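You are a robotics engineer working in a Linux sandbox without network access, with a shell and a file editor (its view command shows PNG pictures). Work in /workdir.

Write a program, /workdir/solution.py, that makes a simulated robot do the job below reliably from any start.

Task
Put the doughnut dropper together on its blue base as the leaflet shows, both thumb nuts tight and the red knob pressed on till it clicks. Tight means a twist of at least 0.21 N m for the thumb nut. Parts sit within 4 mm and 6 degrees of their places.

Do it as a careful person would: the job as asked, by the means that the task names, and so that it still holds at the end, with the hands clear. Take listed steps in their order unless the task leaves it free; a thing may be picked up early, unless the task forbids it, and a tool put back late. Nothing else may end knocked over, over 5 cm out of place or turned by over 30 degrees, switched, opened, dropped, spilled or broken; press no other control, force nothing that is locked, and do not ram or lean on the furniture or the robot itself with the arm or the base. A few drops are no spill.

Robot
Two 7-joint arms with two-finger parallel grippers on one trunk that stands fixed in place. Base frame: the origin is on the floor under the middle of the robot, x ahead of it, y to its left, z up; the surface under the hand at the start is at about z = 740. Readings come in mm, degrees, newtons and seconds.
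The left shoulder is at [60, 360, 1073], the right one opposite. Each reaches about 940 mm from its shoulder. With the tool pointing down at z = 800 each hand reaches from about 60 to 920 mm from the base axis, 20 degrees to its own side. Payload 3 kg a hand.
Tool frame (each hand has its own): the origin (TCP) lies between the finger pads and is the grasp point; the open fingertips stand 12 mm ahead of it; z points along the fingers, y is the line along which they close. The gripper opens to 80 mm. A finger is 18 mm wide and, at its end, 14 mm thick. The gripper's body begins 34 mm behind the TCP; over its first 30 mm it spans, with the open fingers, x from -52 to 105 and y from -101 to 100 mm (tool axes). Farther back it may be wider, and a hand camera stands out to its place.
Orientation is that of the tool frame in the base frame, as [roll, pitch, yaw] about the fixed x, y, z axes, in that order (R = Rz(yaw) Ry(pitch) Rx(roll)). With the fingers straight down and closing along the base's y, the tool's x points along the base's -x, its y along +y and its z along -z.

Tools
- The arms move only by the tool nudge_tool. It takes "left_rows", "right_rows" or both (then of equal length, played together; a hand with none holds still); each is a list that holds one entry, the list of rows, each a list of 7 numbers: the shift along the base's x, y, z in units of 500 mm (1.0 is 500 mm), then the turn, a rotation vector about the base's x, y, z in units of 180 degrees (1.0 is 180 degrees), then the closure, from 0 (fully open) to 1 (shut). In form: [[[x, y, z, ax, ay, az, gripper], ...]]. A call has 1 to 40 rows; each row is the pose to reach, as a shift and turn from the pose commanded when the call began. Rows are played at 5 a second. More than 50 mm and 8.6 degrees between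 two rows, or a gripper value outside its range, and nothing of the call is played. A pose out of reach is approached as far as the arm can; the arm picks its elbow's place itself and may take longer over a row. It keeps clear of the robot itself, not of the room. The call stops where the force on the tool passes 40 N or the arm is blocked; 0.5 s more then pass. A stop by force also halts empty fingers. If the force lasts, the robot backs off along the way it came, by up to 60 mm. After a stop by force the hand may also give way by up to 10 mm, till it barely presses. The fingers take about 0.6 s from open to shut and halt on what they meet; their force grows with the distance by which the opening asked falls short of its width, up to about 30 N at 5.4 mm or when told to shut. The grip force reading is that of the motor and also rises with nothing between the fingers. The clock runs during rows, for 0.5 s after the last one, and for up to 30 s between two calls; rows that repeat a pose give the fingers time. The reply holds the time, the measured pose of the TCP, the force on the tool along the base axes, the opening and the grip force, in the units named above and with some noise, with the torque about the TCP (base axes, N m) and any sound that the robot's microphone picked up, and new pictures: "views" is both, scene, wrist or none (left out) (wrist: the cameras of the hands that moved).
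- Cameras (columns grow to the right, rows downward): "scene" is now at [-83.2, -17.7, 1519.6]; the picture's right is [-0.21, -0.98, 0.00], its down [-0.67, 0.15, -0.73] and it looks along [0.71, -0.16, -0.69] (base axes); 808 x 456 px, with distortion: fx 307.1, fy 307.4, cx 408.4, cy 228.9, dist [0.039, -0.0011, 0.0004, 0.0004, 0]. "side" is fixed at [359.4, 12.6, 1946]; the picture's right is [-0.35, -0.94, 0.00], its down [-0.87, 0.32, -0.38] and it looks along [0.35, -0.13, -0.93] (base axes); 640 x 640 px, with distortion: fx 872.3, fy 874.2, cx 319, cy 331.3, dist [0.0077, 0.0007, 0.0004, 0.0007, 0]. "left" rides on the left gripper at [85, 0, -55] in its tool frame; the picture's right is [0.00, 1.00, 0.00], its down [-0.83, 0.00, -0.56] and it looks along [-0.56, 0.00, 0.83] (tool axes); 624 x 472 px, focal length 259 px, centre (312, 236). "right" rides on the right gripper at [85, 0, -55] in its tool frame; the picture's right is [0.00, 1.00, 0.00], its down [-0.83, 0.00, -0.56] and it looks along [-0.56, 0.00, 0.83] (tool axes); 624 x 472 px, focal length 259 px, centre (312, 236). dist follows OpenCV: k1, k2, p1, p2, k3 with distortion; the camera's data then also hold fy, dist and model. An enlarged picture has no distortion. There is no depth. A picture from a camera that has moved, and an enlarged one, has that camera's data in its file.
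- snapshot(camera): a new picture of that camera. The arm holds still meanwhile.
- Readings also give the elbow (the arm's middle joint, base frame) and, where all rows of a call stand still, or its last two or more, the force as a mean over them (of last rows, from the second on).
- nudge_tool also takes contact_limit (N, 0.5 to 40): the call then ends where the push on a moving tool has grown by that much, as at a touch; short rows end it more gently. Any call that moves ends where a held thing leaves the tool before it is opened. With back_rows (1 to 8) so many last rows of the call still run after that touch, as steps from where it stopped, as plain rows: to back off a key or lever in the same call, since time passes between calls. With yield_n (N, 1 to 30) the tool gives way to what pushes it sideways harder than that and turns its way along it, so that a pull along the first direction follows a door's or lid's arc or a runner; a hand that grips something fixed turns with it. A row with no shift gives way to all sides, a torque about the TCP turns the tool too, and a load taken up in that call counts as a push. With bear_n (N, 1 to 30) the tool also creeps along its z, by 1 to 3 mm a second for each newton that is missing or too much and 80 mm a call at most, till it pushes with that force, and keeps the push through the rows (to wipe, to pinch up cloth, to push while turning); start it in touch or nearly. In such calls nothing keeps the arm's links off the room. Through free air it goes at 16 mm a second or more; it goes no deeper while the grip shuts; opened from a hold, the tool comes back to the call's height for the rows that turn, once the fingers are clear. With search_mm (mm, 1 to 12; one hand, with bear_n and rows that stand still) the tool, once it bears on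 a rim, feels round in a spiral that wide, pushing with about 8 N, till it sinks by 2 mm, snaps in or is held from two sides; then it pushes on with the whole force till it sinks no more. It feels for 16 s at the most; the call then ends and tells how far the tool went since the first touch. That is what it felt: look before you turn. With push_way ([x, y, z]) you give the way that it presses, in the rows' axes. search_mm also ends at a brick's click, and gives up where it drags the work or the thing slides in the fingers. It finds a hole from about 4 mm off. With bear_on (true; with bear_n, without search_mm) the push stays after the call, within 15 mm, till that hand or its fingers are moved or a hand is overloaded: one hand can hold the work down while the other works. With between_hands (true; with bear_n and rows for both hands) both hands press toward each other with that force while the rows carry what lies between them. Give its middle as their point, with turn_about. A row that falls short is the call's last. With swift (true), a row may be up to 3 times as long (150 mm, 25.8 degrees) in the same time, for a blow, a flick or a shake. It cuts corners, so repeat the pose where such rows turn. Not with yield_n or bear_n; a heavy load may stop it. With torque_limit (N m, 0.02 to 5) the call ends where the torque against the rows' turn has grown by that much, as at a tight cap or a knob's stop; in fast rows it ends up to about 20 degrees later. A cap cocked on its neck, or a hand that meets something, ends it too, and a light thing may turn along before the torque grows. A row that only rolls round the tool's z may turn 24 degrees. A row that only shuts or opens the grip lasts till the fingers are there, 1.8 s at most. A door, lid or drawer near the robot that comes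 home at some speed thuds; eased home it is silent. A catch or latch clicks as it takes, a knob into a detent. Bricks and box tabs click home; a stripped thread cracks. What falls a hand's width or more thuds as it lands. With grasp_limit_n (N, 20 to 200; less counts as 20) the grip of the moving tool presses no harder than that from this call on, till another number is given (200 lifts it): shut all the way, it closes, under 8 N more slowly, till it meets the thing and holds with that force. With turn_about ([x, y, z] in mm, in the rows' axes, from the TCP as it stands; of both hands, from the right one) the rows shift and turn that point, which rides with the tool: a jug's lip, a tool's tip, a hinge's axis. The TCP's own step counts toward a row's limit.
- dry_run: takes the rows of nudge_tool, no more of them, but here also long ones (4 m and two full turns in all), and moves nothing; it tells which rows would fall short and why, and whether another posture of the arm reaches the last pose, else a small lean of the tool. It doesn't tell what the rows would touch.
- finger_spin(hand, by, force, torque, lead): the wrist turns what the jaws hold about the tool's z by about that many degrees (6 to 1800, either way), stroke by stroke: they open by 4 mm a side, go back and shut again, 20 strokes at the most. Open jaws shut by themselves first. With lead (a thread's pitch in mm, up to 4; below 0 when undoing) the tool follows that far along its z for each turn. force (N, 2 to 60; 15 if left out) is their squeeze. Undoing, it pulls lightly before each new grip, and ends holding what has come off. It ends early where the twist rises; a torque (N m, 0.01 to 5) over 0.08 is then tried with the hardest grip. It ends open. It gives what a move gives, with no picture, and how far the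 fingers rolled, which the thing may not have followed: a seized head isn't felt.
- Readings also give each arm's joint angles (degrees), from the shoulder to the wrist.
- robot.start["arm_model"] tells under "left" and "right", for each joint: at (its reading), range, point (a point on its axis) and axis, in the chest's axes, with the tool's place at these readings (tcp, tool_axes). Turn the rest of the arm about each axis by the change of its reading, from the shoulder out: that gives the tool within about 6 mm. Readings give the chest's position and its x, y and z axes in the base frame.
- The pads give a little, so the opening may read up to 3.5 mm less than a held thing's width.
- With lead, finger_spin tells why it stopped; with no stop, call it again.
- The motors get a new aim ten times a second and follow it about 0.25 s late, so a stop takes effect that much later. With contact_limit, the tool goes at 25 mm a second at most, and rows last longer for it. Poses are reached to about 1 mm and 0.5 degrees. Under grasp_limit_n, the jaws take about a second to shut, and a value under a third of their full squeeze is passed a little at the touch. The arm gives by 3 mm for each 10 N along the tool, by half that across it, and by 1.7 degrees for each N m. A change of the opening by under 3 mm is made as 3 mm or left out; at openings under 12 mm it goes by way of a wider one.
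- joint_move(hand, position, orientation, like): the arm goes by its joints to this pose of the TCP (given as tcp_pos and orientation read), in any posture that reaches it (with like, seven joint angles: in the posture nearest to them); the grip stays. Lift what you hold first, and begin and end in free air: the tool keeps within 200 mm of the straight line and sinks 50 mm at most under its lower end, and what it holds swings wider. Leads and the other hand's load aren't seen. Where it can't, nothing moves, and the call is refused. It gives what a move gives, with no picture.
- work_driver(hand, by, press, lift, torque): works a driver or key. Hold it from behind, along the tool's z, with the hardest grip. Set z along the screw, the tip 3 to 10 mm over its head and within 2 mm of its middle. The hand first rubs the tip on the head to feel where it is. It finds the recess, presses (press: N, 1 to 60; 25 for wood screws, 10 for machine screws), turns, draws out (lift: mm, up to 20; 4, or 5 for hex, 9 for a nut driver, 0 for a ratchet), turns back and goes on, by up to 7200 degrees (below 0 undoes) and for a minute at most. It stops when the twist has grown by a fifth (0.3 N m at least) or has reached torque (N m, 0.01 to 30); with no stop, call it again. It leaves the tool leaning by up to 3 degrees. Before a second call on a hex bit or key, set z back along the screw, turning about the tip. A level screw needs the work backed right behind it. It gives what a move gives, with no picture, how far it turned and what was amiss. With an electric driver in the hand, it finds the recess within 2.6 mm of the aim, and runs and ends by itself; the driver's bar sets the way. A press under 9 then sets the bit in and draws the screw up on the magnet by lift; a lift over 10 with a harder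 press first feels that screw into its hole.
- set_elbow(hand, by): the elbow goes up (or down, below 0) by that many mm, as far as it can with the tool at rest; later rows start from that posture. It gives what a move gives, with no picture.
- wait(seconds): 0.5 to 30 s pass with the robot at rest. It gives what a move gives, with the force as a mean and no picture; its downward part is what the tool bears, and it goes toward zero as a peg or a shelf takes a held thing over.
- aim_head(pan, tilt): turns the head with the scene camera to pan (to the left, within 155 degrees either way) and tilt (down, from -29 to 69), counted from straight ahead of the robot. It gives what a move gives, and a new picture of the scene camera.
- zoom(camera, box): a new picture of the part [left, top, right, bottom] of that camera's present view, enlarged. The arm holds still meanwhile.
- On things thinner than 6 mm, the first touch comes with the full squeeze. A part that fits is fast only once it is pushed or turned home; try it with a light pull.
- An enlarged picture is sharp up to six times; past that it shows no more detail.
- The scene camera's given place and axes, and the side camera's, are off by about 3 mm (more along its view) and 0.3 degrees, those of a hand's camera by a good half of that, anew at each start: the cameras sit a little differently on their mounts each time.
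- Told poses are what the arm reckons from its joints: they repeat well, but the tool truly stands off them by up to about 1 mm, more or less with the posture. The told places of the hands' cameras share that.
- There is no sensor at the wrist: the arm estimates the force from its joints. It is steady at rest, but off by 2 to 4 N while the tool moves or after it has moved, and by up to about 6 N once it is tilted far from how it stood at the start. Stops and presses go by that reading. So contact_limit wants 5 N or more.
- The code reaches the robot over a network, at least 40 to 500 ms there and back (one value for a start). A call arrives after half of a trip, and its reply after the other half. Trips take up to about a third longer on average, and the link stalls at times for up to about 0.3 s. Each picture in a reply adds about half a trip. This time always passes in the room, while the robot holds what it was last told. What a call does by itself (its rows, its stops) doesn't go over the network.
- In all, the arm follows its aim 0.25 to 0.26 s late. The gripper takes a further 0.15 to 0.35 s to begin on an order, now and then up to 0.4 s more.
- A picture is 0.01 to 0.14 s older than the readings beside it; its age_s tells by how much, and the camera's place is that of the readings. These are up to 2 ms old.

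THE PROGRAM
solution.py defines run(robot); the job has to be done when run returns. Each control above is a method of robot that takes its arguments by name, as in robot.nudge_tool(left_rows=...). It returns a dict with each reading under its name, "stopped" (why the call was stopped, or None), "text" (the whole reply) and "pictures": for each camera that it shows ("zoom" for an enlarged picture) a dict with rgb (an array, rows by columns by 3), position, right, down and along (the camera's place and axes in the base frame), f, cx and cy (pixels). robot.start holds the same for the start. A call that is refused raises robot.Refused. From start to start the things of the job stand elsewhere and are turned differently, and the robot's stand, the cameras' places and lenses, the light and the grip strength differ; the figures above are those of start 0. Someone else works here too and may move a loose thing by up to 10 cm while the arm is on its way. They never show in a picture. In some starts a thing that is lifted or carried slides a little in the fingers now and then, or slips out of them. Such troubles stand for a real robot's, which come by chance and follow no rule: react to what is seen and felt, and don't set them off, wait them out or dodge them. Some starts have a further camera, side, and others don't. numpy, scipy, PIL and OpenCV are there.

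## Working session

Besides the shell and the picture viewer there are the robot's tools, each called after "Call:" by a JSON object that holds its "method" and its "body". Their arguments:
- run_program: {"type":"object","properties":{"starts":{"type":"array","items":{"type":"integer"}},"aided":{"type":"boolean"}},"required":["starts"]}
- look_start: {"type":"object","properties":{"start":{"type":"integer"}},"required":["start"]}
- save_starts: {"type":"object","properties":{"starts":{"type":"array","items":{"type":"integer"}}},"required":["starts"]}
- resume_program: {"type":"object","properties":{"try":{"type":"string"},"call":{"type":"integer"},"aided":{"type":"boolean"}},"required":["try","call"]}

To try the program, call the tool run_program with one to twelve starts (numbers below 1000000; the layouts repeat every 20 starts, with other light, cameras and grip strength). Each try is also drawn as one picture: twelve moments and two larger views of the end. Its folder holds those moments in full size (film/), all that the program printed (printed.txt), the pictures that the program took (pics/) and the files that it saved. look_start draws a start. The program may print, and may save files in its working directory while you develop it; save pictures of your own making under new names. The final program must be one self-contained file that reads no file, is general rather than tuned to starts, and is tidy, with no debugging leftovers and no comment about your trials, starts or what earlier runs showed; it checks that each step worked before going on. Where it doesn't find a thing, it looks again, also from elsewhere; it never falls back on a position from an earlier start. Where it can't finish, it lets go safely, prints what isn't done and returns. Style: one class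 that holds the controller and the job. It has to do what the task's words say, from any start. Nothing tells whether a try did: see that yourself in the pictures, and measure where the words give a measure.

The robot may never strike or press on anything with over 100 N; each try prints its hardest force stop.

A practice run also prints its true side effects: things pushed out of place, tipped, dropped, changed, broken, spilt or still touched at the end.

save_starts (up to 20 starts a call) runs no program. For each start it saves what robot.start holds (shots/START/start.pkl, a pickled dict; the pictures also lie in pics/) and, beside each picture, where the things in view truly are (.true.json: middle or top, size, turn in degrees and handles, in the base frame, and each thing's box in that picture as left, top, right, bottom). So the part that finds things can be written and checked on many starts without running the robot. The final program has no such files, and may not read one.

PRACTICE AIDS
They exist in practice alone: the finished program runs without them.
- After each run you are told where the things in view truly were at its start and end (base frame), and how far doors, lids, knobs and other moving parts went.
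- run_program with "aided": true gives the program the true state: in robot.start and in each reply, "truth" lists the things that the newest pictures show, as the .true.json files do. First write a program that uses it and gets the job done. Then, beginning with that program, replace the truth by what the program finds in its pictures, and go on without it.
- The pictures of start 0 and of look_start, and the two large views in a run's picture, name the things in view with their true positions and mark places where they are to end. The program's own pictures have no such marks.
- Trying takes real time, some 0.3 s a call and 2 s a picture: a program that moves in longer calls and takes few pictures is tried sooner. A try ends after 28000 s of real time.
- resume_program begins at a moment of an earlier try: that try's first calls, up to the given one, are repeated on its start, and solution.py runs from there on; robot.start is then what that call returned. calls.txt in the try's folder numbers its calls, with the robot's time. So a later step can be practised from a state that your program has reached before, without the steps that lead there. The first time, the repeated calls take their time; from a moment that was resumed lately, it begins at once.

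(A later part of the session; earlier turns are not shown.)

```bash
cd /workdir && wc -l src/*.py && cat build.sh && cat ed.py && cat src/e_job.py
```

```text
  207 src/a_geometry.py
  157 src/b_kit.py
  276 src/c_vision.py
  104 src/d_arm.py
  973 src/e_job.py
 1717 total
cd /workdir; cat src/*.py > prog.py
def sub(f,a,b):
    f='/workdir/src/'+f; s=open(f).read(); assert s.count(a)==1,(f,a,s.count(a)); open(f,'w').write(s.replace(a,b))
def method(name,new,f='e_job.py',indent='    '):
    """replace a def (with its body) by new text; new='' deletes"""
    import re
    f='/workdir/src/'+f; s=open(f).read()
    m=re.search(r'^'+indent+r'def '+name+r'\(.*?(?=^'+indent+r'(def |# ----|@)|^[^\s]|\Z)',s,re.S|re.M); assert m,name
    tail=m[0][len(m[0].rstrip('\n')):]
    open(f,'w').write(s[:m.start()]+(new.strip('\n')+tail if new else '')+s[m.end():])
def func(name,new,f): method(name,new,f,'')


# ------------------------------------------------------------------------------------------ job

ATTEMPTS = 8
READY = 590, 90, 0    # high poses of a hand
PARKED = 380, 0, 90
SEEN = 0.45           # support from which a thing counts as seen
HOVER = 35            # height over its entry at which a part is lined up with its seat
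LET_FALL = 20         # greatest height from which a part is let go over a free spot
STAGE_COST = 3        # how awkward it is to put a part down on the way; a tool that leans by 30 degrees counts 1
SEAT_WEIGHT = 1.5     # awkwardness counts so much more at a part's seat
TWISTS = [0.3] * 5 + [0.27] * 2 + [0.25] * 2   # N m asked of the wrist in turn; 0.21 counts as tight
PATCH = model(block((-130, 130), (-130, 130), (3, 4)), gap=20)   # what one look covers in a search


class Assembler:
    """Controls the robot and does the job. Whatever goes wrong in a task raises RuntimeError.

    Each part is either lost, loose at a known pose, held, or a rider of the base."""

    def __init__(self, robot):
        self.robot = robot
        self.readings = dict(robot.start)
        self.cameras = dict(robot.start["pictures"])
        self.arms = {hand: arm_model(robot.start, hand) for hand in HANDS}
        self.mounts = {hand: CAMERA_MOUNT for hand in HANDS}
        self.closure = {hand: 0.0 for hand in HANDS}
        self.head_error = np.zeros(3)
        self.table = TABLE_HEIGHT
        self.board = thing(BOARD, None)
        self.base = thing(BASE, None)
        self.lost = [thing(step.shape, None) for step in LEAFLET]
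        self.loose = []
        self.holders = []
        self.held = None
        self.failed_grips = []
        self.routes = {}
        self.clicked = False

    # ---- the robot

    def call(self, control, **arguments):
        try:
            reply = getattr(self.robot, control)(**arguments)
        except self.robot.Refused as refusal:
            raise RuntimeError(f"{control} was refused: {refusal}") from refusal
        self.readings.update(reply)
        self.clicked |= "snap" in reply["text"] or "click" in reply["text"]
        return reply

    def tool(self, hand):
        pose = shift(*self.readings[hand + "_tcp_pos"])
        pose[:3, :3] = Rotation.from_euler("xyz", self.readings[hand + "_orientation"], degrees=True).as_matrix()
        return pose

    def opening(self, hand):
        return self.readings[hand + "_opening"]

    def holding(self, hand):
        return self.held is not None and self.held.hand == hand

    def move(self, hand, poses, pace=30, settle=2, **options):
        """Moves the tool through the poses, pace mm to a row. Tells whether a touch ended the move."""
        path = [self.tool(hand)]
        for goal in poses:
            start = path[-1]
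            way, vector = goal[:3, 3] - start[:3, 3], turn_between(start, goal)
            count = int(max(length(way) / pace, length(vector) / 8)) + 1
            path += [shift(*way * share) @ turned(start, vector * share, start[:3, 3])
                     for share in np.arange(1, count + 1) / count]
        path += path[-1:] * settle
        size = 20 if length(np.array([turn_between(path[0], pose) for pose in path])).max() > 80 else 40
        for first in range(0, len(path) - 1, size):
            origin = path[first]
            rows = [np.r_[(pose - origin)[:3, 3] / 500, turn_between(origin, pose) / 180, self.closure[hand]].tolist()
                    for pose in path[first + 1:first + 1 + size]]
            stopped = self.call("nudge_tool", **{hand + "_rows": [rows]}, **options)["stopped"]
            if self.holding(hand) and (self.opening(hand) < 1 or "left the tool" in str(stopped)):
                part, self.held = moved(self.held.part, self.tool(hand) @ self.held.pose), None
                self.lose(part)
                raise RuntimeError("it slipped out of the fingers")
            if stopped and options:
                return True
            if stopped:
                raise RuntimeError(f"the arm was {stopped}")
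        if not options and length((self.tool(hand) - path[-1])[:3, 3]) > 8:
            raise RuntimeError("the arm fell short")
        return False

    def set_fingers(self, hand, opening):
        self.closure[hand] = 1 - min(opening, 80) / 80
        self.move(hand, [])

    def go_exactly(self, hand, goal):
        for _ in range(3):
            self.move(hand, [goal], pace=12)
            if length((self.tool(hand) - goal)[:2, 3]) < 0.35:
                break

    def feel(self, hand, goal, near, limit=7):
        """Goes gently toward the goal, and tells whether it came that near. An earlier touch is tried again."""
        for attempt in range(4):
            before = self.tool(hand)
            touched = self.move(hand, [goal], pace=5, settle=0, contact_limit=limit)
            if not touched or length((self.tool(hand) - goal)[:3, 3]) < near:
                return True
            if attempt and length((self.tool(hand) - before)[:3, 3]) < 1:
                break
        return False

    def picture(self, camera, points):
        """A view from a camera, enlarged to the part that shows the points."""
        told = self.cameras[camera]
        size = np.array(told["rgb"].shape[1::-1])
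        pose = camera_pose(told) if camera == "scene" else self.tool(camera) @ self.mounts[camera]
        whole = Record(camera=pose, f=told["f"], centre=np.array([told["cx"], told["cy"]]))
        pixels = np.clip(project(whole, points), 0, size)
        half = size / 2 * np.clip((np.ptp(pixels, axis=0) / size).max(), 1 / 6, 1)
        middle = np.clip((pixels.min(0) + pixels.max(0)) / 2, half, size - half)
        box = np.round(np.r_[middle - half, middle + half]).astype(int).tolist()
        zoom = self.call("zoom", camera=camera, box=box)["pictures"]["zoom"]
        if camera == "scene":
            return make_view(zoom, shift(*-self.head_error) @ camera_pose(zoom))
        enlarged = np.eye(4)
        enlarged[:3, :3] = camera_pose(zoom)[:3, :3] @ CAMERA_MOUNT[:3, :3].T
        enlarged[:3, 3] = self.tool(camera)[:3, 3]
        blockers = [thing(fingers(self.opening(camera)), self.tool(camera))]
        if self.holding(camera):
            blockers.append(thing(self.held.part.shape, self.tool(camera) @ self.held.pose))
        return make_view(zoom, enlarged @ self.mounts[camera], blockers)

    def picture_of(self, camera, item, margin):
        points = np.vstack([carry(piece.pose, piece.shape.dots) for piece in pieces([item])])
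        return self.picture(camera, (points[::4, None] + margin * np.r_[np.eye(3), -np.eye(3)]).reshape(-1, 3))

    def calibrate(self, hand):
        """Finds how the camera sits on the hand, from where it sees the finger pads."""
        self.set_fingers(hand, 80)
        pads = thing(pad_edges(self.opening(hand)), self.tool(hand))
        dots = pads.shape.dots
        views = [self.picture(hand, carry(pads.pose, box_around(dots[dots[:, 1] * side > 0], 8))) for side in (-1, 1)]
        for view in views:
            view.blockers = []
        axes, eye = pads.pose[:3, :3], views[0].camera[:3, 3]
        poses = track(pads, views, [], lattice(*[spread(5.6, 0.7)] * 3) @ axes.T, 0.7)
        pose, support = best_fit(pads, poses, views, [], [1.5] * 3 + [0.12] * 3, reach=1, axes=axes, pivot=eye)
        if support < SEEN:
            raise RuntimeError(f"the {hand} camera doesn't show its finger pads clearly")
        self.mounts[hand] = np.linalg.inv(pose) @ pads.pose @ self.mounts[hand]

    # ---- getting about

    def scene(self, *but):
        """The things whose places are known."""
        return [item for item in without([self.base, *self.loose, *self.holders], *but) if item.pose is not None]

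    def terrain(self, *but):
        return height_map(self.scene(*but), self.board if self.board.pose is not None else None, self.table)

    def zone(self):
        """The hands keep to the space over the board and before the shoulders; walls may stand beyond."""
        points = np.vstack([arm.points[0] + [[-400, -130, 0], [800, 130, 0]] for arm in self.arms.values()])
        if self.board.pose is not None:
            points[:, 0] = np.minimum(points[:, 0], 0)
            points = np.vstack([points, box_around(carry(self.board.pose, BOARD.skin), 38)])
        return points[:, :2].min(0), points[:, :2].max(0)

    def overreach(self, points, margin=0):
        """The level shifts that bring each set of points into the zone."""
        low, high = self.zone()
        return (np.maximum(low + margin - points[..., :2].min(-2), 0)
                + np.minimum(high - margin - points[..., :2].max(-2), 0))

    def bulk(self, hand):
        """Points on all that moves with the tool."""
        widest = max(self.opening(hand), 80 * (1 - self.closure[hand]))
        load = [carry(self.held.pose, self.held.part.shape.dots)] if self.holding(hand) else []
        return np.vstack([BODY.skin, fingers(widest).skin, *load])

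    def headroom(self, hand, poses, terrain):
        """How far the tool must rise from each pose to be well clear of everything."""
        return np.maximum(lift_needed(terrain, carry(poses, self.bulk(hand)), 12) + 15, 0)

    def allowed(self, hand, poses):
        """The poses, drawn into the zone and into reach."""
        poses = poses.copy()
        poses[:, :2, 3] += self.overreach(carry(poses, self.bulk(hand)))
        return within_reach(self.arms[hand], poses)

    def travel(self, hand, goal):
        """Takes the tool to the goal: straight up, over whatever is in the way, and straight down."""
        arm, terrain = self.arms[hand], self.terrain()
        ends = np.array([self.tool(hand), goal])
        joints = posture(arm, ends).joints
        count = int(max(length((ends[1] - ends[0])[:3, 3]) / 28, abs(joints[1] - joints[0]).max() / 7)) + 2
        path = forward(arm, np.linspace(*joints, count))[0]
        path[[0, -1]] = ends
        path[:, :3, 3] = np.linspace(*ends[:, :3, 3], count)
        for _ in range(3):
            heights = path[:, 2, 3] + self.headroom(hand, path, terrain)
            heights[1:-1] = np.max([heights[:-2], heights[1:-1], heights[2:]], 0)
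            path[:, 2, 3] = np.minimum(np.maximum.accumulate(heights), np.maximum.accumulate(heights[::-1])[::-1])
            path = self.allowed(hand, path)
        corners = [pose for pose in (path[0],) if pose[2, 3] > ends[0, 2, 3] + 5] * 2
        self.move(hand, [*corners, *path[1:], *[path[-1], goal] * bool(length((path[-1] - goal)[:3, 3]) > 0.1)])

    def travel_over(self, hand, pose, spare=0):
        """Takes the tool as near to a pose as it can come while it is well clear of everything, with mm to spare."""
        pose = raised(pose, self.headroom(hand, pose, self.terrain()) + spare)
        self.travel(hand, self.allowed(hand, pose[None])[0])

    def high_pose(self, hand, ahead, inward, yaw):
        """A pose high over the table, ahead and inward of the shoulder, with the camera turned outward by yaw."""
        x, y, _ = self.arms[hand].points[0]
        return shift(x + ahead, y - inward * np.sign(y), self.table + 400) @ turn(z=-yaw * np.sign(y)) @ DOWN

    def swing(self, hand, goal, swivel):
        """Goes by the joints to a high pose, since rows would leave the elbow's place to chance."""
        if not self.is_parked(hand):
            self.travel(hand, self.high_pose(hand, *READY))
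        stopped = self.call("joint_move", hand=hand, position=goal[:3, 3].tolist(),
                            orientation=Rotation.from_matrix(goal[:3, :3]).as_euler("xyz", degrees=True).tolist(),
                            like=posture(self.arms[hand], goal[None], swivel).joints[0].tolist())["stopped"]
        if stopped:
            raise RuntimeError(f"the arm was {stopped}")

    def is_parked(self, hand):
        return length((self.tool(hand) - self.high_pose(hand, *PARKED))[:3, 3]) < 30

    def park(self, hand):
        """Takes a hand out of the way and out of the head's view of the board."""
        if not self.is_parked(hand):
            self.swing(hand, self.high_pose(hand, *PARKED), 0)

    def use(self, hand):
        """Makes room for a hand to work, and turns its elbow in."""
        self.park(*without(HANDS, hand))
        if self.readings[hand + "_joint angles"][2] > SWIVEL / 3:
            self.swing(hand, self.high_pose(hand, *READY), SWIVEL)

    def stand_over(self, hand, grip, distance=65):
        """Brings the open hand to where its camera has a good view of what it would grip at that tool pose."""
        self.use(hand)
        self.closure[hand] = 0.0
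        self.travel_over(hand, grip @ shift(z=-distance))

    def stand_to_see(self, item, hands, distance, earlier=()):
        """Brings one of the hands to a clear view of a thing, unlike the earlier views. Tells which, if any."""
        target, terrain = middle_of(item), self.terrain()
        points = carry(item.pose, item.shape.dots[:60])
        turns = [turn(z=yaw) @ turn(y=lean) @ DOWN for yaw in range(0, 360, 30) for lean in (20, 0, -20)]
        aim = shift(*-carry(CAMERA_MOUNT, UP * distance))
        poses = np.array([shift(*target) @ pose @ aim for pose in turns])
        best = Record(cost=np.inf, hand=None)
        for hand in hands:
            lifts = self.headroom(hand, poses, terrain)
            trials = raised(poses, lifts)
            arm = posture(self.arms[hand], trials)
            eyes = carry(trials, CAMERA_MOUNT[:3, 3])
            costs = arm.strain + lifts / 100 + tilt(trials @ DOWN) / 100 + 0.3 * (hand != hands[0])
            costs += length(self.overreach(carry(trials, BODY.skin))) + length(self.overreach(arm.line, 60))
            for view in earlier:
                costs += 3 * np.maximum(1 - length(eyes - view.camera[:3, 3]) / (0.8 * distance), 0)
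            for index in np.flatnonzero((arm.short < 1) & (costs < 5)):
                cost = costs[index] + 4 * hidden(points, eyes[index], self.scene(item)).mean()
                if cost < best.cost:
                    best = Record(cost=cost, hand=hand, pose=trials[index])
        if best.hand:
            self.use(best.hand)
            self.closure[best.hand] = 0.0
            self.travel(best.hand, best.pose)
        return best.hand
< truncated lines 292-673 >
...       option = choice(self.ways(shape, pose, terrain, grips, slack=LET_FALL), 1, value, False)
                    best = min(best, option, key=lambda entry: entry.cost)
        if best.cost == np.inf:
            raise RuntimeError("no hand can bring it on from where it is")
        return best

    # ---- handling

    def take(self, part, step):
        """Looks at a part from close by and picks it up."""
        plan = self.plan(part, step)
        for _ in range(3):
            hand = plan.hand
            self.stand_over(hand, plan.start @ plan.grip.pose)
            pose = self.refind(part, self.picture_of(hand, part, 22), 16)
            if pose is None:
                self.lose(part)
                raise RuntimeError("it isn't where it was")
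            part.pose = pose
            plan = self.plan(part, step)
            if plan.hand == hand:
                break
        hand, grip = plan.hand, plan.grip
        self.use(hand)
        try:
            self.reach_for(hand, plan.start @ grip.pose, grip.opening)
            self.set_fingers(hand, 0)
            if not -4.5 < self.opening(hand) - grip.width < 2.5 or self.opening(hand) < 1:
                self.let_go(hand, grip.opening)
                raise RuntimeError("the fingers didn't close on it as they should")
        except RuntimeError:
            self.failed_grips.append(plan.start @ grip.pose)
            self.lose(part)
            raise
        inside = np.linalg.inv(self.tool(hand)) @ plan.start
        inside[1, 3] = np.linalg.inv(grip.pose)[1, 3]
        self.held = Record(hand=hand, part=part, pose=inside, opening=grip.opening)
        self.loose, self.clicked = without(self.loose, part), False
        for _ in range(5):
            self.move(hand, [shift(z=45) @ self.tool(hand)], pace=15, settle=0)
            if self.follow_held() < 8:
                break

    def reach_for(self, hand, goal, opening):
        """Brings the open fingers gently around what they are to grip."""
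        self.closure[hand] = 1 - opening / 80
        near = goal @ BACK
        self.travel(hand, shift(z=self.headroom(hand, near, self.terrain())) @ near)
        if not (self.feel(hand, near, 2) and self.feel(hand, goal, 2.5)):
            self.move(hand, [self.tool(hand) @ BACK], pace=12)
            raise RuntimeError("something is in the hand's way")

    def let_go(self, hand, opening):
        """Opens the fingers and draws them back; what they held lies loose from then on."""
        if self.holding(hand):
            self.note(self.held.part, self.tool(hand) @ self.held.pose)
            self.held = None
        self.set_fingers(hand, opening)
        self.move(hand, [self.tool(hand) @ BACK], pace=12, settle=0)

    def tool_for(self, pose):
        """The tool's pose that puts the held part at a pose."""
        return pose @ np.linalg.inv(self.held.pose)

    def bring(self, step):
        """Carries the held part to over its next place, and plans anew if it turns in the fingers on the way.

        To a seat it goes low over the free ground before the base, not high over the other parts."""
        for _ in range(4):
            plan = self.plan(self.held.part, step)
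            hand, goal = plan.hand, self.tool_for(shift(z=25) @ plan.end)
            if plan.final:
                goal = self.tool_for(raised(plan.end, step.entry + HOVER - step.height - plan.lift))
            if plan.final and length((goal - self.tool(hand))[:2, 3]) > 100:
                before = shift(*-self.base.pose[:3, 0] * (85 + step.shape.skin[:, 0].max()) - 300 * UP) @ goal
                self.travel_over(hand, before, 20)
            self.travel(hand, goal)
            if self.follow_held() < 8:
                return plan
        raise RuntimeError("it keeps turning in the fingers")

    def set_down(self, pose):
        """Lowers the held part onto a free spot, and looks how it has come to rest."""
        hand, part = self.held.hand, self.held.part
        self.feel(hand, self.tool_for(shift(z=-2) @ pose), 5, limit=6)
        self.let_go(hand, self.held.opening)
        if not self.inspect(part, self.fallen(part, pose)):
            raise RuntimeError("it didn't stay where it was put")

    def line_up(self, step):
        """Measures the held part and its seat from close by."""
        hand = self.held.hand
        if step.shape is BRIDGE:
            over = self.tool(hand)
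            self.move(hand, [over @ shift(y=45)], pace=15)
            self.follow_base(hand)
            self.move(hand, [over], pace=15)
        else:
            self.follow_base(hand)
        if step.host is PLUNGER:
            self.follow_rider(hand, self.rider(PLUNGER))
        if step.y or step.host is PLUNGER:
            mouth = carry(self.seat_pose(step), UP * (step.entry - step.height))
            view = self.picture(hand, box_around(mouth[None], 14))
            freedom = 0.7, 0.7, 0.2, 0, 0, 0
            self.base.pose = fit(self.base, [view], self.scene(self.base), freedom, reach=1, pivot=mouth)[0]
        self.follow_held()

    def insert(self, step, plan):
        """Lowers the held part into its seat and looks how it sits."""
        hand, part = self.held.hand, self.held.part
        spin = np.linalg.inv(raised(self.seat_pose(step), plan.lift)) @ plan.end

        def tool_at(height, x=0.0, y=0.0):
            return self.tool_for(shift(x, y, height - step.height) @ self.seat_pose(step) @ spin)

        for aside in 1.2 * np.array([(0, 0), (0, 0), (1, 0), (-1, 0), (0, 1), (0, -1)]):
            self.line_up(step)
            self.go_exactly(hand, tool_at(step.entry + 4, *aside))
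            depth = step.height + (plan.lift or -3)
            if self.feel(hand, tool_at(depth, *aside), 8 if step.shape is KNOB else 5.5):
                break
            self.move(hand, [shift(z=(tool_at(step.entry + HOVER) - self.tool(hand))[2, 3]) @ self.tool(hand)], pace=15)
        else:
            if step.host and step.host is self.base.riders[-1].shape:
                host = self.base.riders.pop()
                self.note(host, self.base.pose @ host.pose)
            raise RuntimeError("it doesn't go into its place")
        self.let_go(hand, min(self.held.opening, self.opening(hand) + 14))
        part.pose = self.seat_pose(step) @ spin
        self.stand_over(hand, self.tool(hand), 45)
        pose = self.refit(hand, part, self.scene(part), (3, 3, 3))
        if pose is None or not self.sits(moved(part, pose), step):
            self.lose(part)
            raise RuntimeError("it doesn't seem to sit right")
        part.pose = pose

    def approach(self, rider, grip, play=(5, 5, 0.9)):
        """Measures a mounted part from over a grip on it. Returns the hand, and the tool's pose for that grip."""
        def upright():
            return self.base.pose @ shift(*rider.pose[:3, 3])

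        ways = self.ways(rider.shape, upright(), self.terrain(), [grip])
        if ways.costs.min() == np.inf:
            raise RuntimeError("no hand can get at it")
        row = ways.costs.argmin()
        hand, grip_pose = HANDS[row], np.linalg.inv(upright()) @ ways.poses[row, 0] @ grip.pose
        self.stand_over(hand, upright() @ grip_pose)
        self.follow_base(hand)
        if not self.follow_rider(hand, rider, play):
            raise RuntimeError("it isn't to be seen in its place")
        return hand, upright() @ grip_pose

    # ---- the job

    def prepare(self):
        for hand in HANDS:
            self.calibrate(hand)
        self.find_kit()
        self.find_lost()

    def build(self, count):
        """Mounts parts in the leaflet's order till there are so many on the base."""
        for step in LEAFLET[len(self.base.riders):count]:
            self.mount(step)

    def can_grip(self, part, *removed):
        return self.ways(part.shape, part.pose, self.terrain(part, *removed), part.shape.grips).costs.min() < np.inf

    def make_way(self, part):
        """Moves away a loose part that keeps the hands from this one."""
        others = without(self.loose, part)
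        others.sort(key=lambda other: length(middle_of(other) - middle_of(part)) - other.shape.radius)
        for count, other in enumerate(others[:4], 1):
            if self.can_grip(part, *others[:count]):
                self.take(other, None)
                self.set_down(self.bring(None).end)
                self.routes.clear()
                return
        raise RuntimeError("no hand can get at it")

    def mount(self, step):
        """Brings a part to its seat, by way of other places if need be, and makes it a rider of the base."""
        self.routes.clear()
        parts = sorted((part for part in self.loose if part.shape is step.shape),
                       key=lambda part: length(middle_of(part) - self.seat_pose(step)[:3, 3]))
        if not parts:
            raise RuntimeError("it hasn't been found")
        for _ in range(8):
            part = next((part for part in parts if self.sits(part, step) or self.can_grip(part)), None)
            if part is None:
                self.make_way(parts[0])
            elif self.sits(part, step):
                self.loose = without(self.loose, part)
                self.base.riders.append(moved(part, np.linalg.inv(self.base.pose) @ part.pose))
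                return
            else:
                self.take(part, step)
                plan = self.bring(step)
                if plan.final:
                    self.insert(step, plan)
                else:
                    self.set_down(plan.end)
        raise RuntimeError("it can't be brought to its place")

    def spin(self, hand, **arguments):
        """Turns a nut on. Tells how far the fingers rolled, and whether the twist rose to what was asked."""
        reply = self.call("finger_spin", hand=hand, lead=THREAD_PITCH, **arguments)
        rolled = re.search(r"rolled: *-?([\d.]+)", reply["text"])
        return float(rolled[1]) if rolled else 0.0, "rose to the torque" in str(reply["stopped"])

    def tighten(self, step):
        """Runs the last nut down to the bridge, then turns it with the hardest grip till it has resisted thrice."""
        nut, resisted = self.base.riders[-1], 0
        for _ in range(6):
            nut.pose = shift(0, step.y, nut.pose[2, 3])
            hand, goal = self.approach(nut, NUT_TURNING, (0.9, 0.9, 4))
            self.reach_for(hand, goal, NUT_TURNING.opening)
            to_go = 360 * (nut.pose[2, 3] - NUT_SEATED) / THREAD_PITCH
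            if to_go > 270:
                nut.pose[2, 3] -= THREAD_PITCH * self.spin(hand, by=min(to_go, 1800), torque=TWISTS[-1])[0] / 360
            for twist in TWISTS if to_go <= 270 else ():
                if resisted < 3:
                    resisted += self.spin(hand, by=150, force=60, torque=twist)[1]
            self.let_go(hand, NUT_TURNING.opening)
            if resisted == 3:
                return
        raise RuntimeError("it doesn't get tight")

    def press(self):
        """Presses on the knob with the shut fingertips, harder each time, till it clicks."""
        if self.clicked:
            return
        hand, goal = self.approach(self.rider(KNOB), KNOB_PRESSING)
        self.reach_for(hand, goal, 0)
        for limit in (16, 22, 28, 34):
            if not self.clicked:
                self.move(hand, [shift(z=-35) @ goal], pace=2, settle=0, contact_limit=limit)
                self.move(hand, [goal], pace=5, settle=0)
        if not self.clicked:
            raise RuntimeError("it didn't click")

    def straighten(self):
        """The plunger has play in the hopper. Brings it, by its knob, over the base's middle and along the bridge."""
        knob, plunger = self.rider(KNOB), self.rider(PLUNGER)
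        for _ in range(5):
            knob.pose[2, 3] = LEAFLET[-1].height
            hand, goal = self.approach(knob, KNOB_TAKING)
            if not self.follow_rider(hand, plunger):
                raise RuntimeError("it isn't to be seen in its place")
            skew = np.degrees(np.arctan(plunger.pose[1, 0] / plunger.pose[0, 0]))
            if length(knob.pose[:2, 3]) < 1.8 and abs(skew) < 2.5:
                return
            self.reach_for(hand, goal, KNOB_TAKING.opening)
            self.set_fingers(hand, 0)
            lean, tool = self.base.pose[:3, :2] @ knob.pose[:2, 3], self.tool(hand)
            self.move(hand, [shift(*-lean) @ turned(tool, -skew * UP, tool[:3, 3])], pace=1, contact_limit=12)
            knob.pose[:2, 3] = 0
            self.let_go(hand, KNOB_TAKING.opening)
        raise RuntimeError("it still leans")

    def tasks(self):
        yield "find the parts", self.prepare
        for count, step in enumerate(LEAFLET, 1):
            yield f"fit the {step.shape.name}", partial(self.build, count)
            if step.shape is NUT:
                yield "tighten the thumb nut", partial(self.tighten, step)
        yield "press the knob home", self.press
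        yield "set the plunger straight", self.straighten
        yield "clear the hands", self.free_hands

    def free_hands(self):
        """Puts down what is held, and takes both hands up and away."""
        for hand in HANDS:
            if not self.is_parked(hand):
                if not self.holding(hand) and self.opening(hand) > 1:
                    self.set_fingers(hand, self.opening(hand) + 14)
                rise = np.clip(self.headroom(hand, self.tool(hand), self.terrain()), 0, 150) + 30
                self.move(hand, within_reach(self.arms[hand], shift(z=rise) @ self.tool(hand)[None]), pace=15)
        if self.held:
            hand, part = self.held.hand, self.held.part
            part.pose = self.tool(hand) @ self.held.pose
            try:
                spot = self.plan(part, None).end
                self.travel(hand, self.tool_for(shift(z=25) @ spot))
            except RuntimeError:
                if not self.held:
                    raise
                spot = self.fallen(part, self.tool(hand) @ self.held.pose)
            self.set_down(spot)
        for hand in HANDS:
            self.park(hand)

    def persist(self, name, task):
        """Does a task; after a trouble it frees the hands, looks at everything anew and begins again."""
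        for attempt in range(ATTEMPTS):
            try:
                if attempt:
                    self.free_hands()
                if attempt and task != self.prepare:
                    self.survey()
                task()
                return True
            except RuntimeError as trouble:
                print(f"Trouble in the task to {name}: {trouble}.")
        return False

    def run(self):
        tasks = list(self.tasks())
        while tasks and self.persist(*tasks[0]):
            del tasks[0]
        if tasks:
            with suppress(RuntimeError):
                self.free_hands()
        print("Not done: " + ", ".join(name for name, _ in tasks) if tasks else "The dropper is put together.")


def run(robot):
    Assembler(robot).run()
```

```bash
cd /workdir && cat src/a_geometry.py src/b_kit.py
```

```text
"""Puts the doughnut dropper together on its blue base, as the leaflet shows.

Every part has a small solid model. Its outline is matched against the pictures, first by a search
and then by a fit, on the board as well as between the fingers. Grips and paths are chosen against
a height map of what has been seen. Lengths are in mm, angles in degrees, poses are 4 x 4 matrices.
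"""
import re
from contextlib import suppress
from functools import cache, partial
from types import SimpleNamespace as Record

import cv2
import numpy as np
from scipy.spatial.transform import Rotation


# ---------------------------------------------------------------------------------------- poses

def shift(x=0.0, y=0.0, z=0.0):
    pose = np.eye(4)
    pose[:3, 3] = x, y, z
    return pose


def turn(x=0.0, y=0.0, z=0.0):
    """The turn by a rotation vector."""
    pose = np.eye(4)
    pose[:3, :3] = Rotation.from_rotvec([x, y, z], degrees=True).as_matrix()
    return pose


def turned(pose, vector, pivot):
    """The pose after a turn by a rotation vector about a point."""
    return shift(*pivot) @ turn(*vector) @ shift(*-np.asarray(pivot)) @ pose


def raised(poses, heights):
    return poses + np.multiply.outer(heights, shift(z=1) - np.eye(4))


def turn_between(start, end):
    return Rotation.from_matrix(end[:3, :3] @ start[:3, :3].T).as_rotvec(degrees=True)


def carry(pose, points):
    """Points of a frame in the frame's parent; pose may also be a stack of poses."""
    points = np.asarray(points, float)
    if points.ndim == 1:
        return pose[..., :3, :3] @ points + pose[..., :3, 3]
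    return points @ np.swapaxes(pose[..., :3, :3], -1, -2) + pose[..., None, :3, 3]


def length(vector):
    return np.linalg.norm(vector, axis=-1)


def tilt(pose):
    return np.degrees(np.arccos(np.clip(pose[..., 2, 2], -1, 1)))


def spaced(start, end, gap):
    """Evenly spread points between two ends."""
    start, end = np.asarray(start, float), np.asarray(end, float)
    count = max(1, int(round(length(end - start) / gap)))
    return start + (end - start) * (np.arange(count)[:, None] + 0.5) / count


def lattice(*axes):
    return np.stack(np.meshgrid(*axes, indexing="ij"), -1).reshape(-1, len(axes))


def spread(span, step):
    """Steps from -span to span that include zero."""
    count = int(span / step + 1e-6)
    return np.arange(-count, count + 1) * float(step)


def box_around(points, margin):
    return lattice(*zip(points.min(0) - margin, points.max(0) + margin))


def without(items, *unwanted):
    return [item for item in items if not any(item is other for other in unwanted)]


def some(points, count):
    return points[np.random.default_rng(0).permutation(len(points))[:count]]


# --------------------------------------------------------------------------------------- solids
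# A solid has depth(points), positive inside it; edges(eye, gap), the points and directions of the
# lines that it may show to an eye; and skin(gap), points all over its surface.

def lathe(profile, y=0.0):
    """A turned solid. The profile lists its (radius, height) corners anticlockwise."""
    corners = np.array(profile, float)
    sides = np.roll(corners, -1, 0) - corners
    normals = sides[:, ::-1] * [1, -1] / length(sides)[:, None]
    axis = np.array([0, y, 0.0])
    cell, low = 0.2, np.array([0, corners[:, 1].min() - 3])
    columns, rows = ((corners.max(0) + 3 - low) / cell).astype(int)
    mask = np.zeros((rows, columns), np.uint8)
    cv2.fillPoly(mask, [np.round((corners - low) / cell).astype(np.int32)], 1)
    table = cell * (cv2.distanceTransform(mask, cv2.DIST_L2, 3) - cv2.distanceTransform(1 - mask, cv2.DIST_L2, 3))

    def ring(radius, height, angles):
        return axis + np.stack(np.broadcast_arrays(radius * np.cos(angles), radius * np.sin(angles), height), -1)

    def around(radius, gap):
        return np.linspace(0, 2 * np.pi, max(12, int(2 * np.pi * radius / gap)), endpoint=False)

    def depth(points):
        column = np.hypot(points[..., 0], points[..., 1] - y) / cell + 0.5
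        row = (points[..., 2] - low[1]) / cell + 0.5
        return table[np.clip(row, 0, rows - 1).astype(int), np.minimum(column, columns - 1).astype(int)]

    def edges(eye, gap):
        eye = eye - axis
        distance, bearing = np.hypot(*eye[:2]) + 1e-6, np.arctan2(eye[1], eye[0])
        lines = []
        for corner, side, normal, before in zip(corners, sides, normals, np.roll(normals, 1, 0)):
            if corner[0] > 0:
                angles = around(corner[0], gap)
                sight = np.c_[distance * np.cos(angles - bearing), np.full(len(angles), eye[2])] - corner
                facing = (sight @ normal > 0).astype(int) + (sight @ before > 0)
                angles = angles[(facing == 1) | ((facing == 2) & (normal @ before < 0.87))]
                lines.append((ring(*corner, angles), ring(1, 0, angles + np.pi / 2) - axis))
            if normal[0] > 0.1:
                cosine = (normal @ corner - normal[1] * eye[2]) / (normal[0] * distance)
                if abs(cosine) < 1:
                    along = spaced(corner, corner + side, gap)
                    for angle in bearing + np.arccos(cosine) * np.array([-1, 1]):
                        way = (ring(*side, angle) - axis) / length(side)
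                        lines.append((ring(*along.T, angle), np.tile(way, (len(along), 1))))
        return lines

    def skin(gap):
        places = np.vstack([corners] + [spaced(c, c + s, gap) for c, s in zip(corners, sides)])
        return np.vstack([ring(r, z, around(r, gap)) for r, z in places if r > 0])

    return Record(depth=depth, edges=edges, skin=skin)


def block(xs, ys, zs, rounded=False):
    """A box between these limits. Rounded edges show only against the background."""
    low, high = np.sort(np.array([xs, ys, zs], float)).T
    middle, half = (low + high) / 2, (high - low) / 2

    def depth(points):
        return (half - abs(points - middle)).min(-1)

    def edges(eye, gap):
        lines = []
        for way in np.eye(3):
            for signs in lattice([-1, 1], [-1, 1]):
                signs = np.insert(signs, way.argmax(), 0)
                if 0 < (signs * (eye - middle) > half).sum() < 3 - rounded:
                    points = spaced(middle + half * (signs - way), middle + half * (signs + way), gap)
                    lines.append((points, np.tile(way, (len(points), 1))))
        return lines

    def skin(gap):
        points = lattice(*[np.linspace(a, b, int(np.ceil((b - a) / gap)) + 1) for a, b in zip(low, high)])
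        return points[depth(points) < 1e-6]

    return Record(depth=depth, edges=edges, skin=skin)


def tube(outer, inner, low, high):
    return lathe([(inner, low), (outer, low), (outer, high), (inner, high)])


def wires(ends):
    """Bare straight edges, each given by its two ends."""
    def edges(_eye, gap):
        lines = [(spaced(a, b, gap), np.subtract(b, a) / length(np.subtract(b, a))) for a, b in ends]
        return [(points, np.tile(way, (len(points), 1))) for points, way in lines]

    return Record(depth=lambda points: np.full(points.shape[:-1], -9.0), edges=edges,
                  skin=lambda gap: np.vstack([spaced(a, b, gap) for a, b in ends]))


def model(*solids, gap=1.5, **traits):
    """Solids joined into one shape, with its middle and the radius of the ball that holds it."""
    skin = np.vstack([solid.skin(gap) for solid in solids])
    middle = (skin.min(0) + skin.max(0)) / 2
    return Record(solids=solids, skin=skin, dots=some(skin, 600), middle=middle, radius=length(skin - middle).max(),
                  **traits)


def thing(shape, pose, riders=()):
    """A shape at a pose. Its riders are things whose poses count from its own."""
    return Record(shape=shape, pose=pose, riders=list(riders))


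def moved(item, pose):
    return thing(item.shape, pose, item.riders)


def pieces(items):
    """The things and their riders, each at its pose in the room."""
    return [piece for item in items
            for piece in [item] + [thing(rider.shape, item.pose @ rider.pose) for rider in item.riders]]


def middle_of(item):
    return carry(item.pose, item.shape.middle)


# ----------------------------------------------------------------------------------------- hand

DOWN = turn(y=180)
UP = np.array([0, 0, 1.0])
HANDS = ("right", "left")
CAMERA_MOUNT = shift(85, 0, -55) @ turn(y=-34.2) @ turn(z=90)
BODY = model(block((-22, 22), (-102, 102), (-60, -34)), block((-30, 30), (-104, 104), (-115, -60)),
             block((-52, -22), (-16, 16), (-82, -45)), block((30, 72), (-6, 6), (-98, -72)),
             block((72, 108), (-14, 14), (-85, -66)), block((78, 96), (-14, 14), (-66, -50)), gap=10)
BODY_CORNERS = model(*BODY.solids, gap=300).skin
BACK = shift(z=-25)   # the last stretch to a grip goes along the fingers


@cache
def fingers(opening):
    """The two fingers in the tool's frame."""
    steps = [(9, (0, 14.5), (-7, 12)), (10, (7, 20.5), (-15, -7)), (10.5, (11, 26.5), (-35, -15))]
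    return model(*[block((-half, half), side * (opening / 2 + np.array(ys)), zs)
                   for half, ys, zs in steps for side in (-1, 1)], gap=5)


def pad_edges(opening):
    """The edges of the dark finger pads that a hand's own camera sees sharply."""
    corners = [((8.6, 1, 9.25), (8.6, 8, 9.25)), ((8.6, 9.63, 7.9), (8.6, 9.63, -4.1)),
               ((6, 8.6, -5.6), (-8, 8.4, -5.6)), ((-9.4, 1, -5.33), (-9.4, 7.5, -5.33))]
    return model(wires([(np.array(ends) + [0, opening / 2, 0]) * [1, side, 1] for ends in corners for side in (-1, 1)]))


def pinches(frames, width, aheads=(5, 8), cost=0.0, spare=14, pitches=range(-170, 181, 10)):
    """Grips that pinch the origin of one of the frames along its y, with the tool pitched about that line.

    The pinch lies by one of aheads in front of the TCP. Frames and aheads come in the order of preference."""
    return [Record(pose=frame @ DOWN @ turn(y=pitch) @ shift(z=-ahead), width=width, opening=min(width + spare, 80),
                   cost=cost + 0.2 * min(choice, 3) + 0.3 * depth + abs(pitch) / 200)
            for choice, frame in enumerate(frames) for depth, ahead in enumerate(aheads) for pitch in pitches]


def across(*heights, bearings=(0,), y=0):
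    """Frames for pinching a part across its axis."""
    return [shift(0, y, height) @ turn(z=bearing) for height in heights for bearing in bearings]


def end_pinches(height, radius=0):
    """Grips on a round part by its two ends, at that distance from its axis."""
    frames = [shift(radius, 0, height / 2) @ turn(y=90) @ turn(z=bearing) for bearing in (90, 270)]
    return pinches(frames, height, (4, 8), cost=2, pitches=[0])


def astride(radius, height, slope=0):
    """Frames for pinching a vessel's wall, with one finger inside."""
    return [shift(0, radius, height) @ turn(x=-slope) @ turn(z=bearing) for bearing in (0, 180)]


def suits(grip, skin):
    """Whether the hand can slide into the grip and shut without meeting the part's skin elsewhere."""
    points = carry(np.linalg.inv(grip.pose), skin)
    passing = np.vstack([points + UP * back for back in (0, 12, 25)])
    tests = (BODY, points, 4), (fingers(grip.width + 3), points, 0), (fingers(grip.opening), passing, 1)
    return all(solid.depth(probes).max() < -margin for part, probes, margin in tests for solid in part.solids)


# ------------------------------------------------------------------------------------------ kit
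# A part's frame has its origin in the middle of the foot and z up; long parts lie along y.

def kind(name, colour, solids, tilts=(0,), grips=(), is_round=True, reversible=False, holder=()):
    """A kind of part. It can rest at each of the tilts; a reversible one works either way up."""
    shape = model(*solids, name=name, colour=colour, tilts=tilts, is_round=is_round, reversible=reversible,
                  holder=holder and model(*holder))
    skin = some(shape.skin, 2000)
    shape.grips = [grip for grip in grips if suits(grip, skin)]
    spins = [turn(z=angle) for angle in range(0, 360, 15 if is_round else 180)]
    flips = [np.eye(4)] + [turned(np.eye(4), (0, 180, 0), shape.middle)] * reversible
    shape.symmetries = np.array([flip @ spin for flip in flips for spin in spins])
    return shape


def peg(height):
    return [lathe([(0, 0), (3.5, 0), (3.5, height), (0, height)])]


TABLE_HEIGHT = 740
BOARD_THICKNESS = 12
PLATE_TOP = 15.4
POST_TOP = 111
POSTS = (-80, 80)
REST_HEIGHT = 14

BOARD = kind("board", "wood", [block((-160, 160), (-360, 360), (-BOARD_THICKNESS, 0), rounded=True)], is_round=False)
BASE = kind("base", "blue",
            [block((-54.4, 54.4), (-104.6, 104.6), (3, 13.3), rounded=True), tube(42, 38.9, PLATE_TOP, 19.9)]
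            + [lathe([(0, PLATE_TOP), (4, PLATE_TOP), (4, POST_TOP - 2.5), (3, POST_TOP), (0, POST_TOP)], y)
               for y in POSTS],
            is_round=False)
PAN = kind("drip pan", "pale", [lathe([(0, 0), (35.8, 0), (43.1, 23.8), (40, 23.8), (33, 2.6), (0, 2.6)])],
           tilts=(0, 180), grips=pinches(astride(39.5, 17.5, 17), 3.5, (4, 8), spare=19))
SPACER = kind("spacer tube", "black", [tube(11, 4.5, 0, 70)], tilts=(0, 90),
              grips=pinches(across(61, 48, 35), 22) + end_pinches(70), reversible=True, holder=peg(20))
BRIDGE = kind("bridge plate", "pale",
              [tube(35, 25.5, 0, 8)] + [block((-14, 14), (side * 28, side * 95), (0, 8)) for side in (-1, 1)],
              grips=pinches(across(4, 6, bearings=(90,)), 70, (3, 7.5))
              + pinches(across(4, 6, bearings=(90,), y=50) + across(6, bearings=(90,), y=-50), 28, (7.5,), cost=2)
              + pinches([turn(z=90) @ frame for frame in astride(29.4, 6)], 11.2, (7.5,), cost=2),
              is_round=False, reversible=True,
              holder=[block((-22, 22), (y - 4, y + 4), (-REST_HEIGHT, 0)) for y in (-60, 60)])
NUT = kind("thumb nut", "gold", [lathe([(4.3, 0), (9.2, 0), (9.2, 4.8), (14, 4.8), (14, 16), (4.3, 16)])],
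           tilts=(0, 46, 90, 180), holder=peg(10),
           grips=pinches(across(10, 13.5, 7), 28) + end_pinches(16))
SLEEVE = kind("forming sleeve", "pale",
              [lathe([(18, 0), (25, 0), (25, 32.3), (29.5, 32.3), (29.5, 43.2), (23.1, 43.2), (21.9, 41.3),
                      (21.9, 30.1), (18, 30.1)])],
              tilts=(0, 82, 180),
              grips=pinches(across(38, 41, 35), 59, (7.5, 3)) + pinches(across(18, 6), 50, (5,), cost=1)
              + end_pinches(43.2, 22))
HOPPER = kind("batter hopper", "pale",
              [lathe([(18, 0), (21, 0), (21, 12), (27, 12), (27, 20), (55, 66), (55, 87), (51, 87), (51, 67),
                      (18, 13)])],
              tilts=(0, 63, 180), holder=[tube(29, 22, 0, 8)],
              grips=pinches(astride(53, 77), 4, (4,), spare=20) + pinches(across(15), 54, (7,), cost=1)
              + pinches(across(5), 42, (7,), cost=1))
PLUNGER = kind("plunger", "pale",
               [lathe([(0, 0), (17.5, 0), (17.5, 8), (4, 8), (4, 20), (17.5, 20), (17.5, 28), (4, 28), (4, 124),
                       (0, 124)]),
                lathe([(0, 124), (7.1, 124), (7.1, 159.3), (9.5, 159.3), (9.5, 163.3), (4, 163.3), (4, 174.6),
                       (0, 174.6)]),
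                block((-7.4, 7.4), (-63, 63), (119.2, 124.2))]
               + [block((-7.4, 7.4), (side * 57, side * 63), (110, 119.2)) for side in (-1, 1)],
               tilts=(0, 93), is_round=False, holder=[tube(25, 18.5, 0, 30)],
               grips=[grip for bearing in range(0, 180, 30)
                      for grip in pinches(across(161.3, bearings=[bearing]), 19, (0, 8))]
               + pinches(across(143, 138), 14.2, cost=0.5) + pinches(across(70, 45, 100), 8, cost=1)
               + pinches(across(24), 35, cost=2))
KNOB = kind("knob", "red", [lathe([(0, 12), (4, 12), (4, 0), (9, 0), (16, 12), (16, 22), (9, 28), (0, 28)])],
            tilts=(0, 60, 90, 140, 180), holder=peg(10),
            grips=pinches(across(17, 20, 14), 32, (2, 5, 8)) + end_pinches(28))


def seat(shape, height, entry, slack, y=0, host=None):
    """A part's place on the base. Its foot comes to the height, and begins to engage at the entry. It may
    be let go up to slack above its place. It sits in the host, or else on the base itself."""
    return Record(shape=shape, height=height, entry=entry, slack=slack, y=y, host=host)


NUT_SEATED = 93
THREAD_PITCH = 1.25
NUT_TURNING = Record(pose=shift(z=17.5) @ DOWN, opening=46)
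KNOB_TAKING = Record(pose=shift(z=19) @ DOWN, opening=50)
KNOB_PRESSING = Record(pose=shift(z=44) @ DOWN, opening=0)
LEAFLET = [seat(PAN, PLATE_TOP, 20, 2),
           *[seat(SPACER, PLATE_TOP, POST_TOP, 50, y) for y in POSTS],
           seat(BRIDGE, 85, POST_TOP, 12),
           *[seat(NUT, 100, POST_TOP, 4, y) for y in POSTS],
           seat(SLEEVE, 60.6, 93, 22, host=BRIDGE),
           seat(HOPPER, 91.7, 104, 5, host=SLEEVE),
           seat(PLUNGER, 59.3, 110, 4, host=HOPPER),
           seat(KNOB, 222.6, 234, 3, host=PLUNGER)]
```

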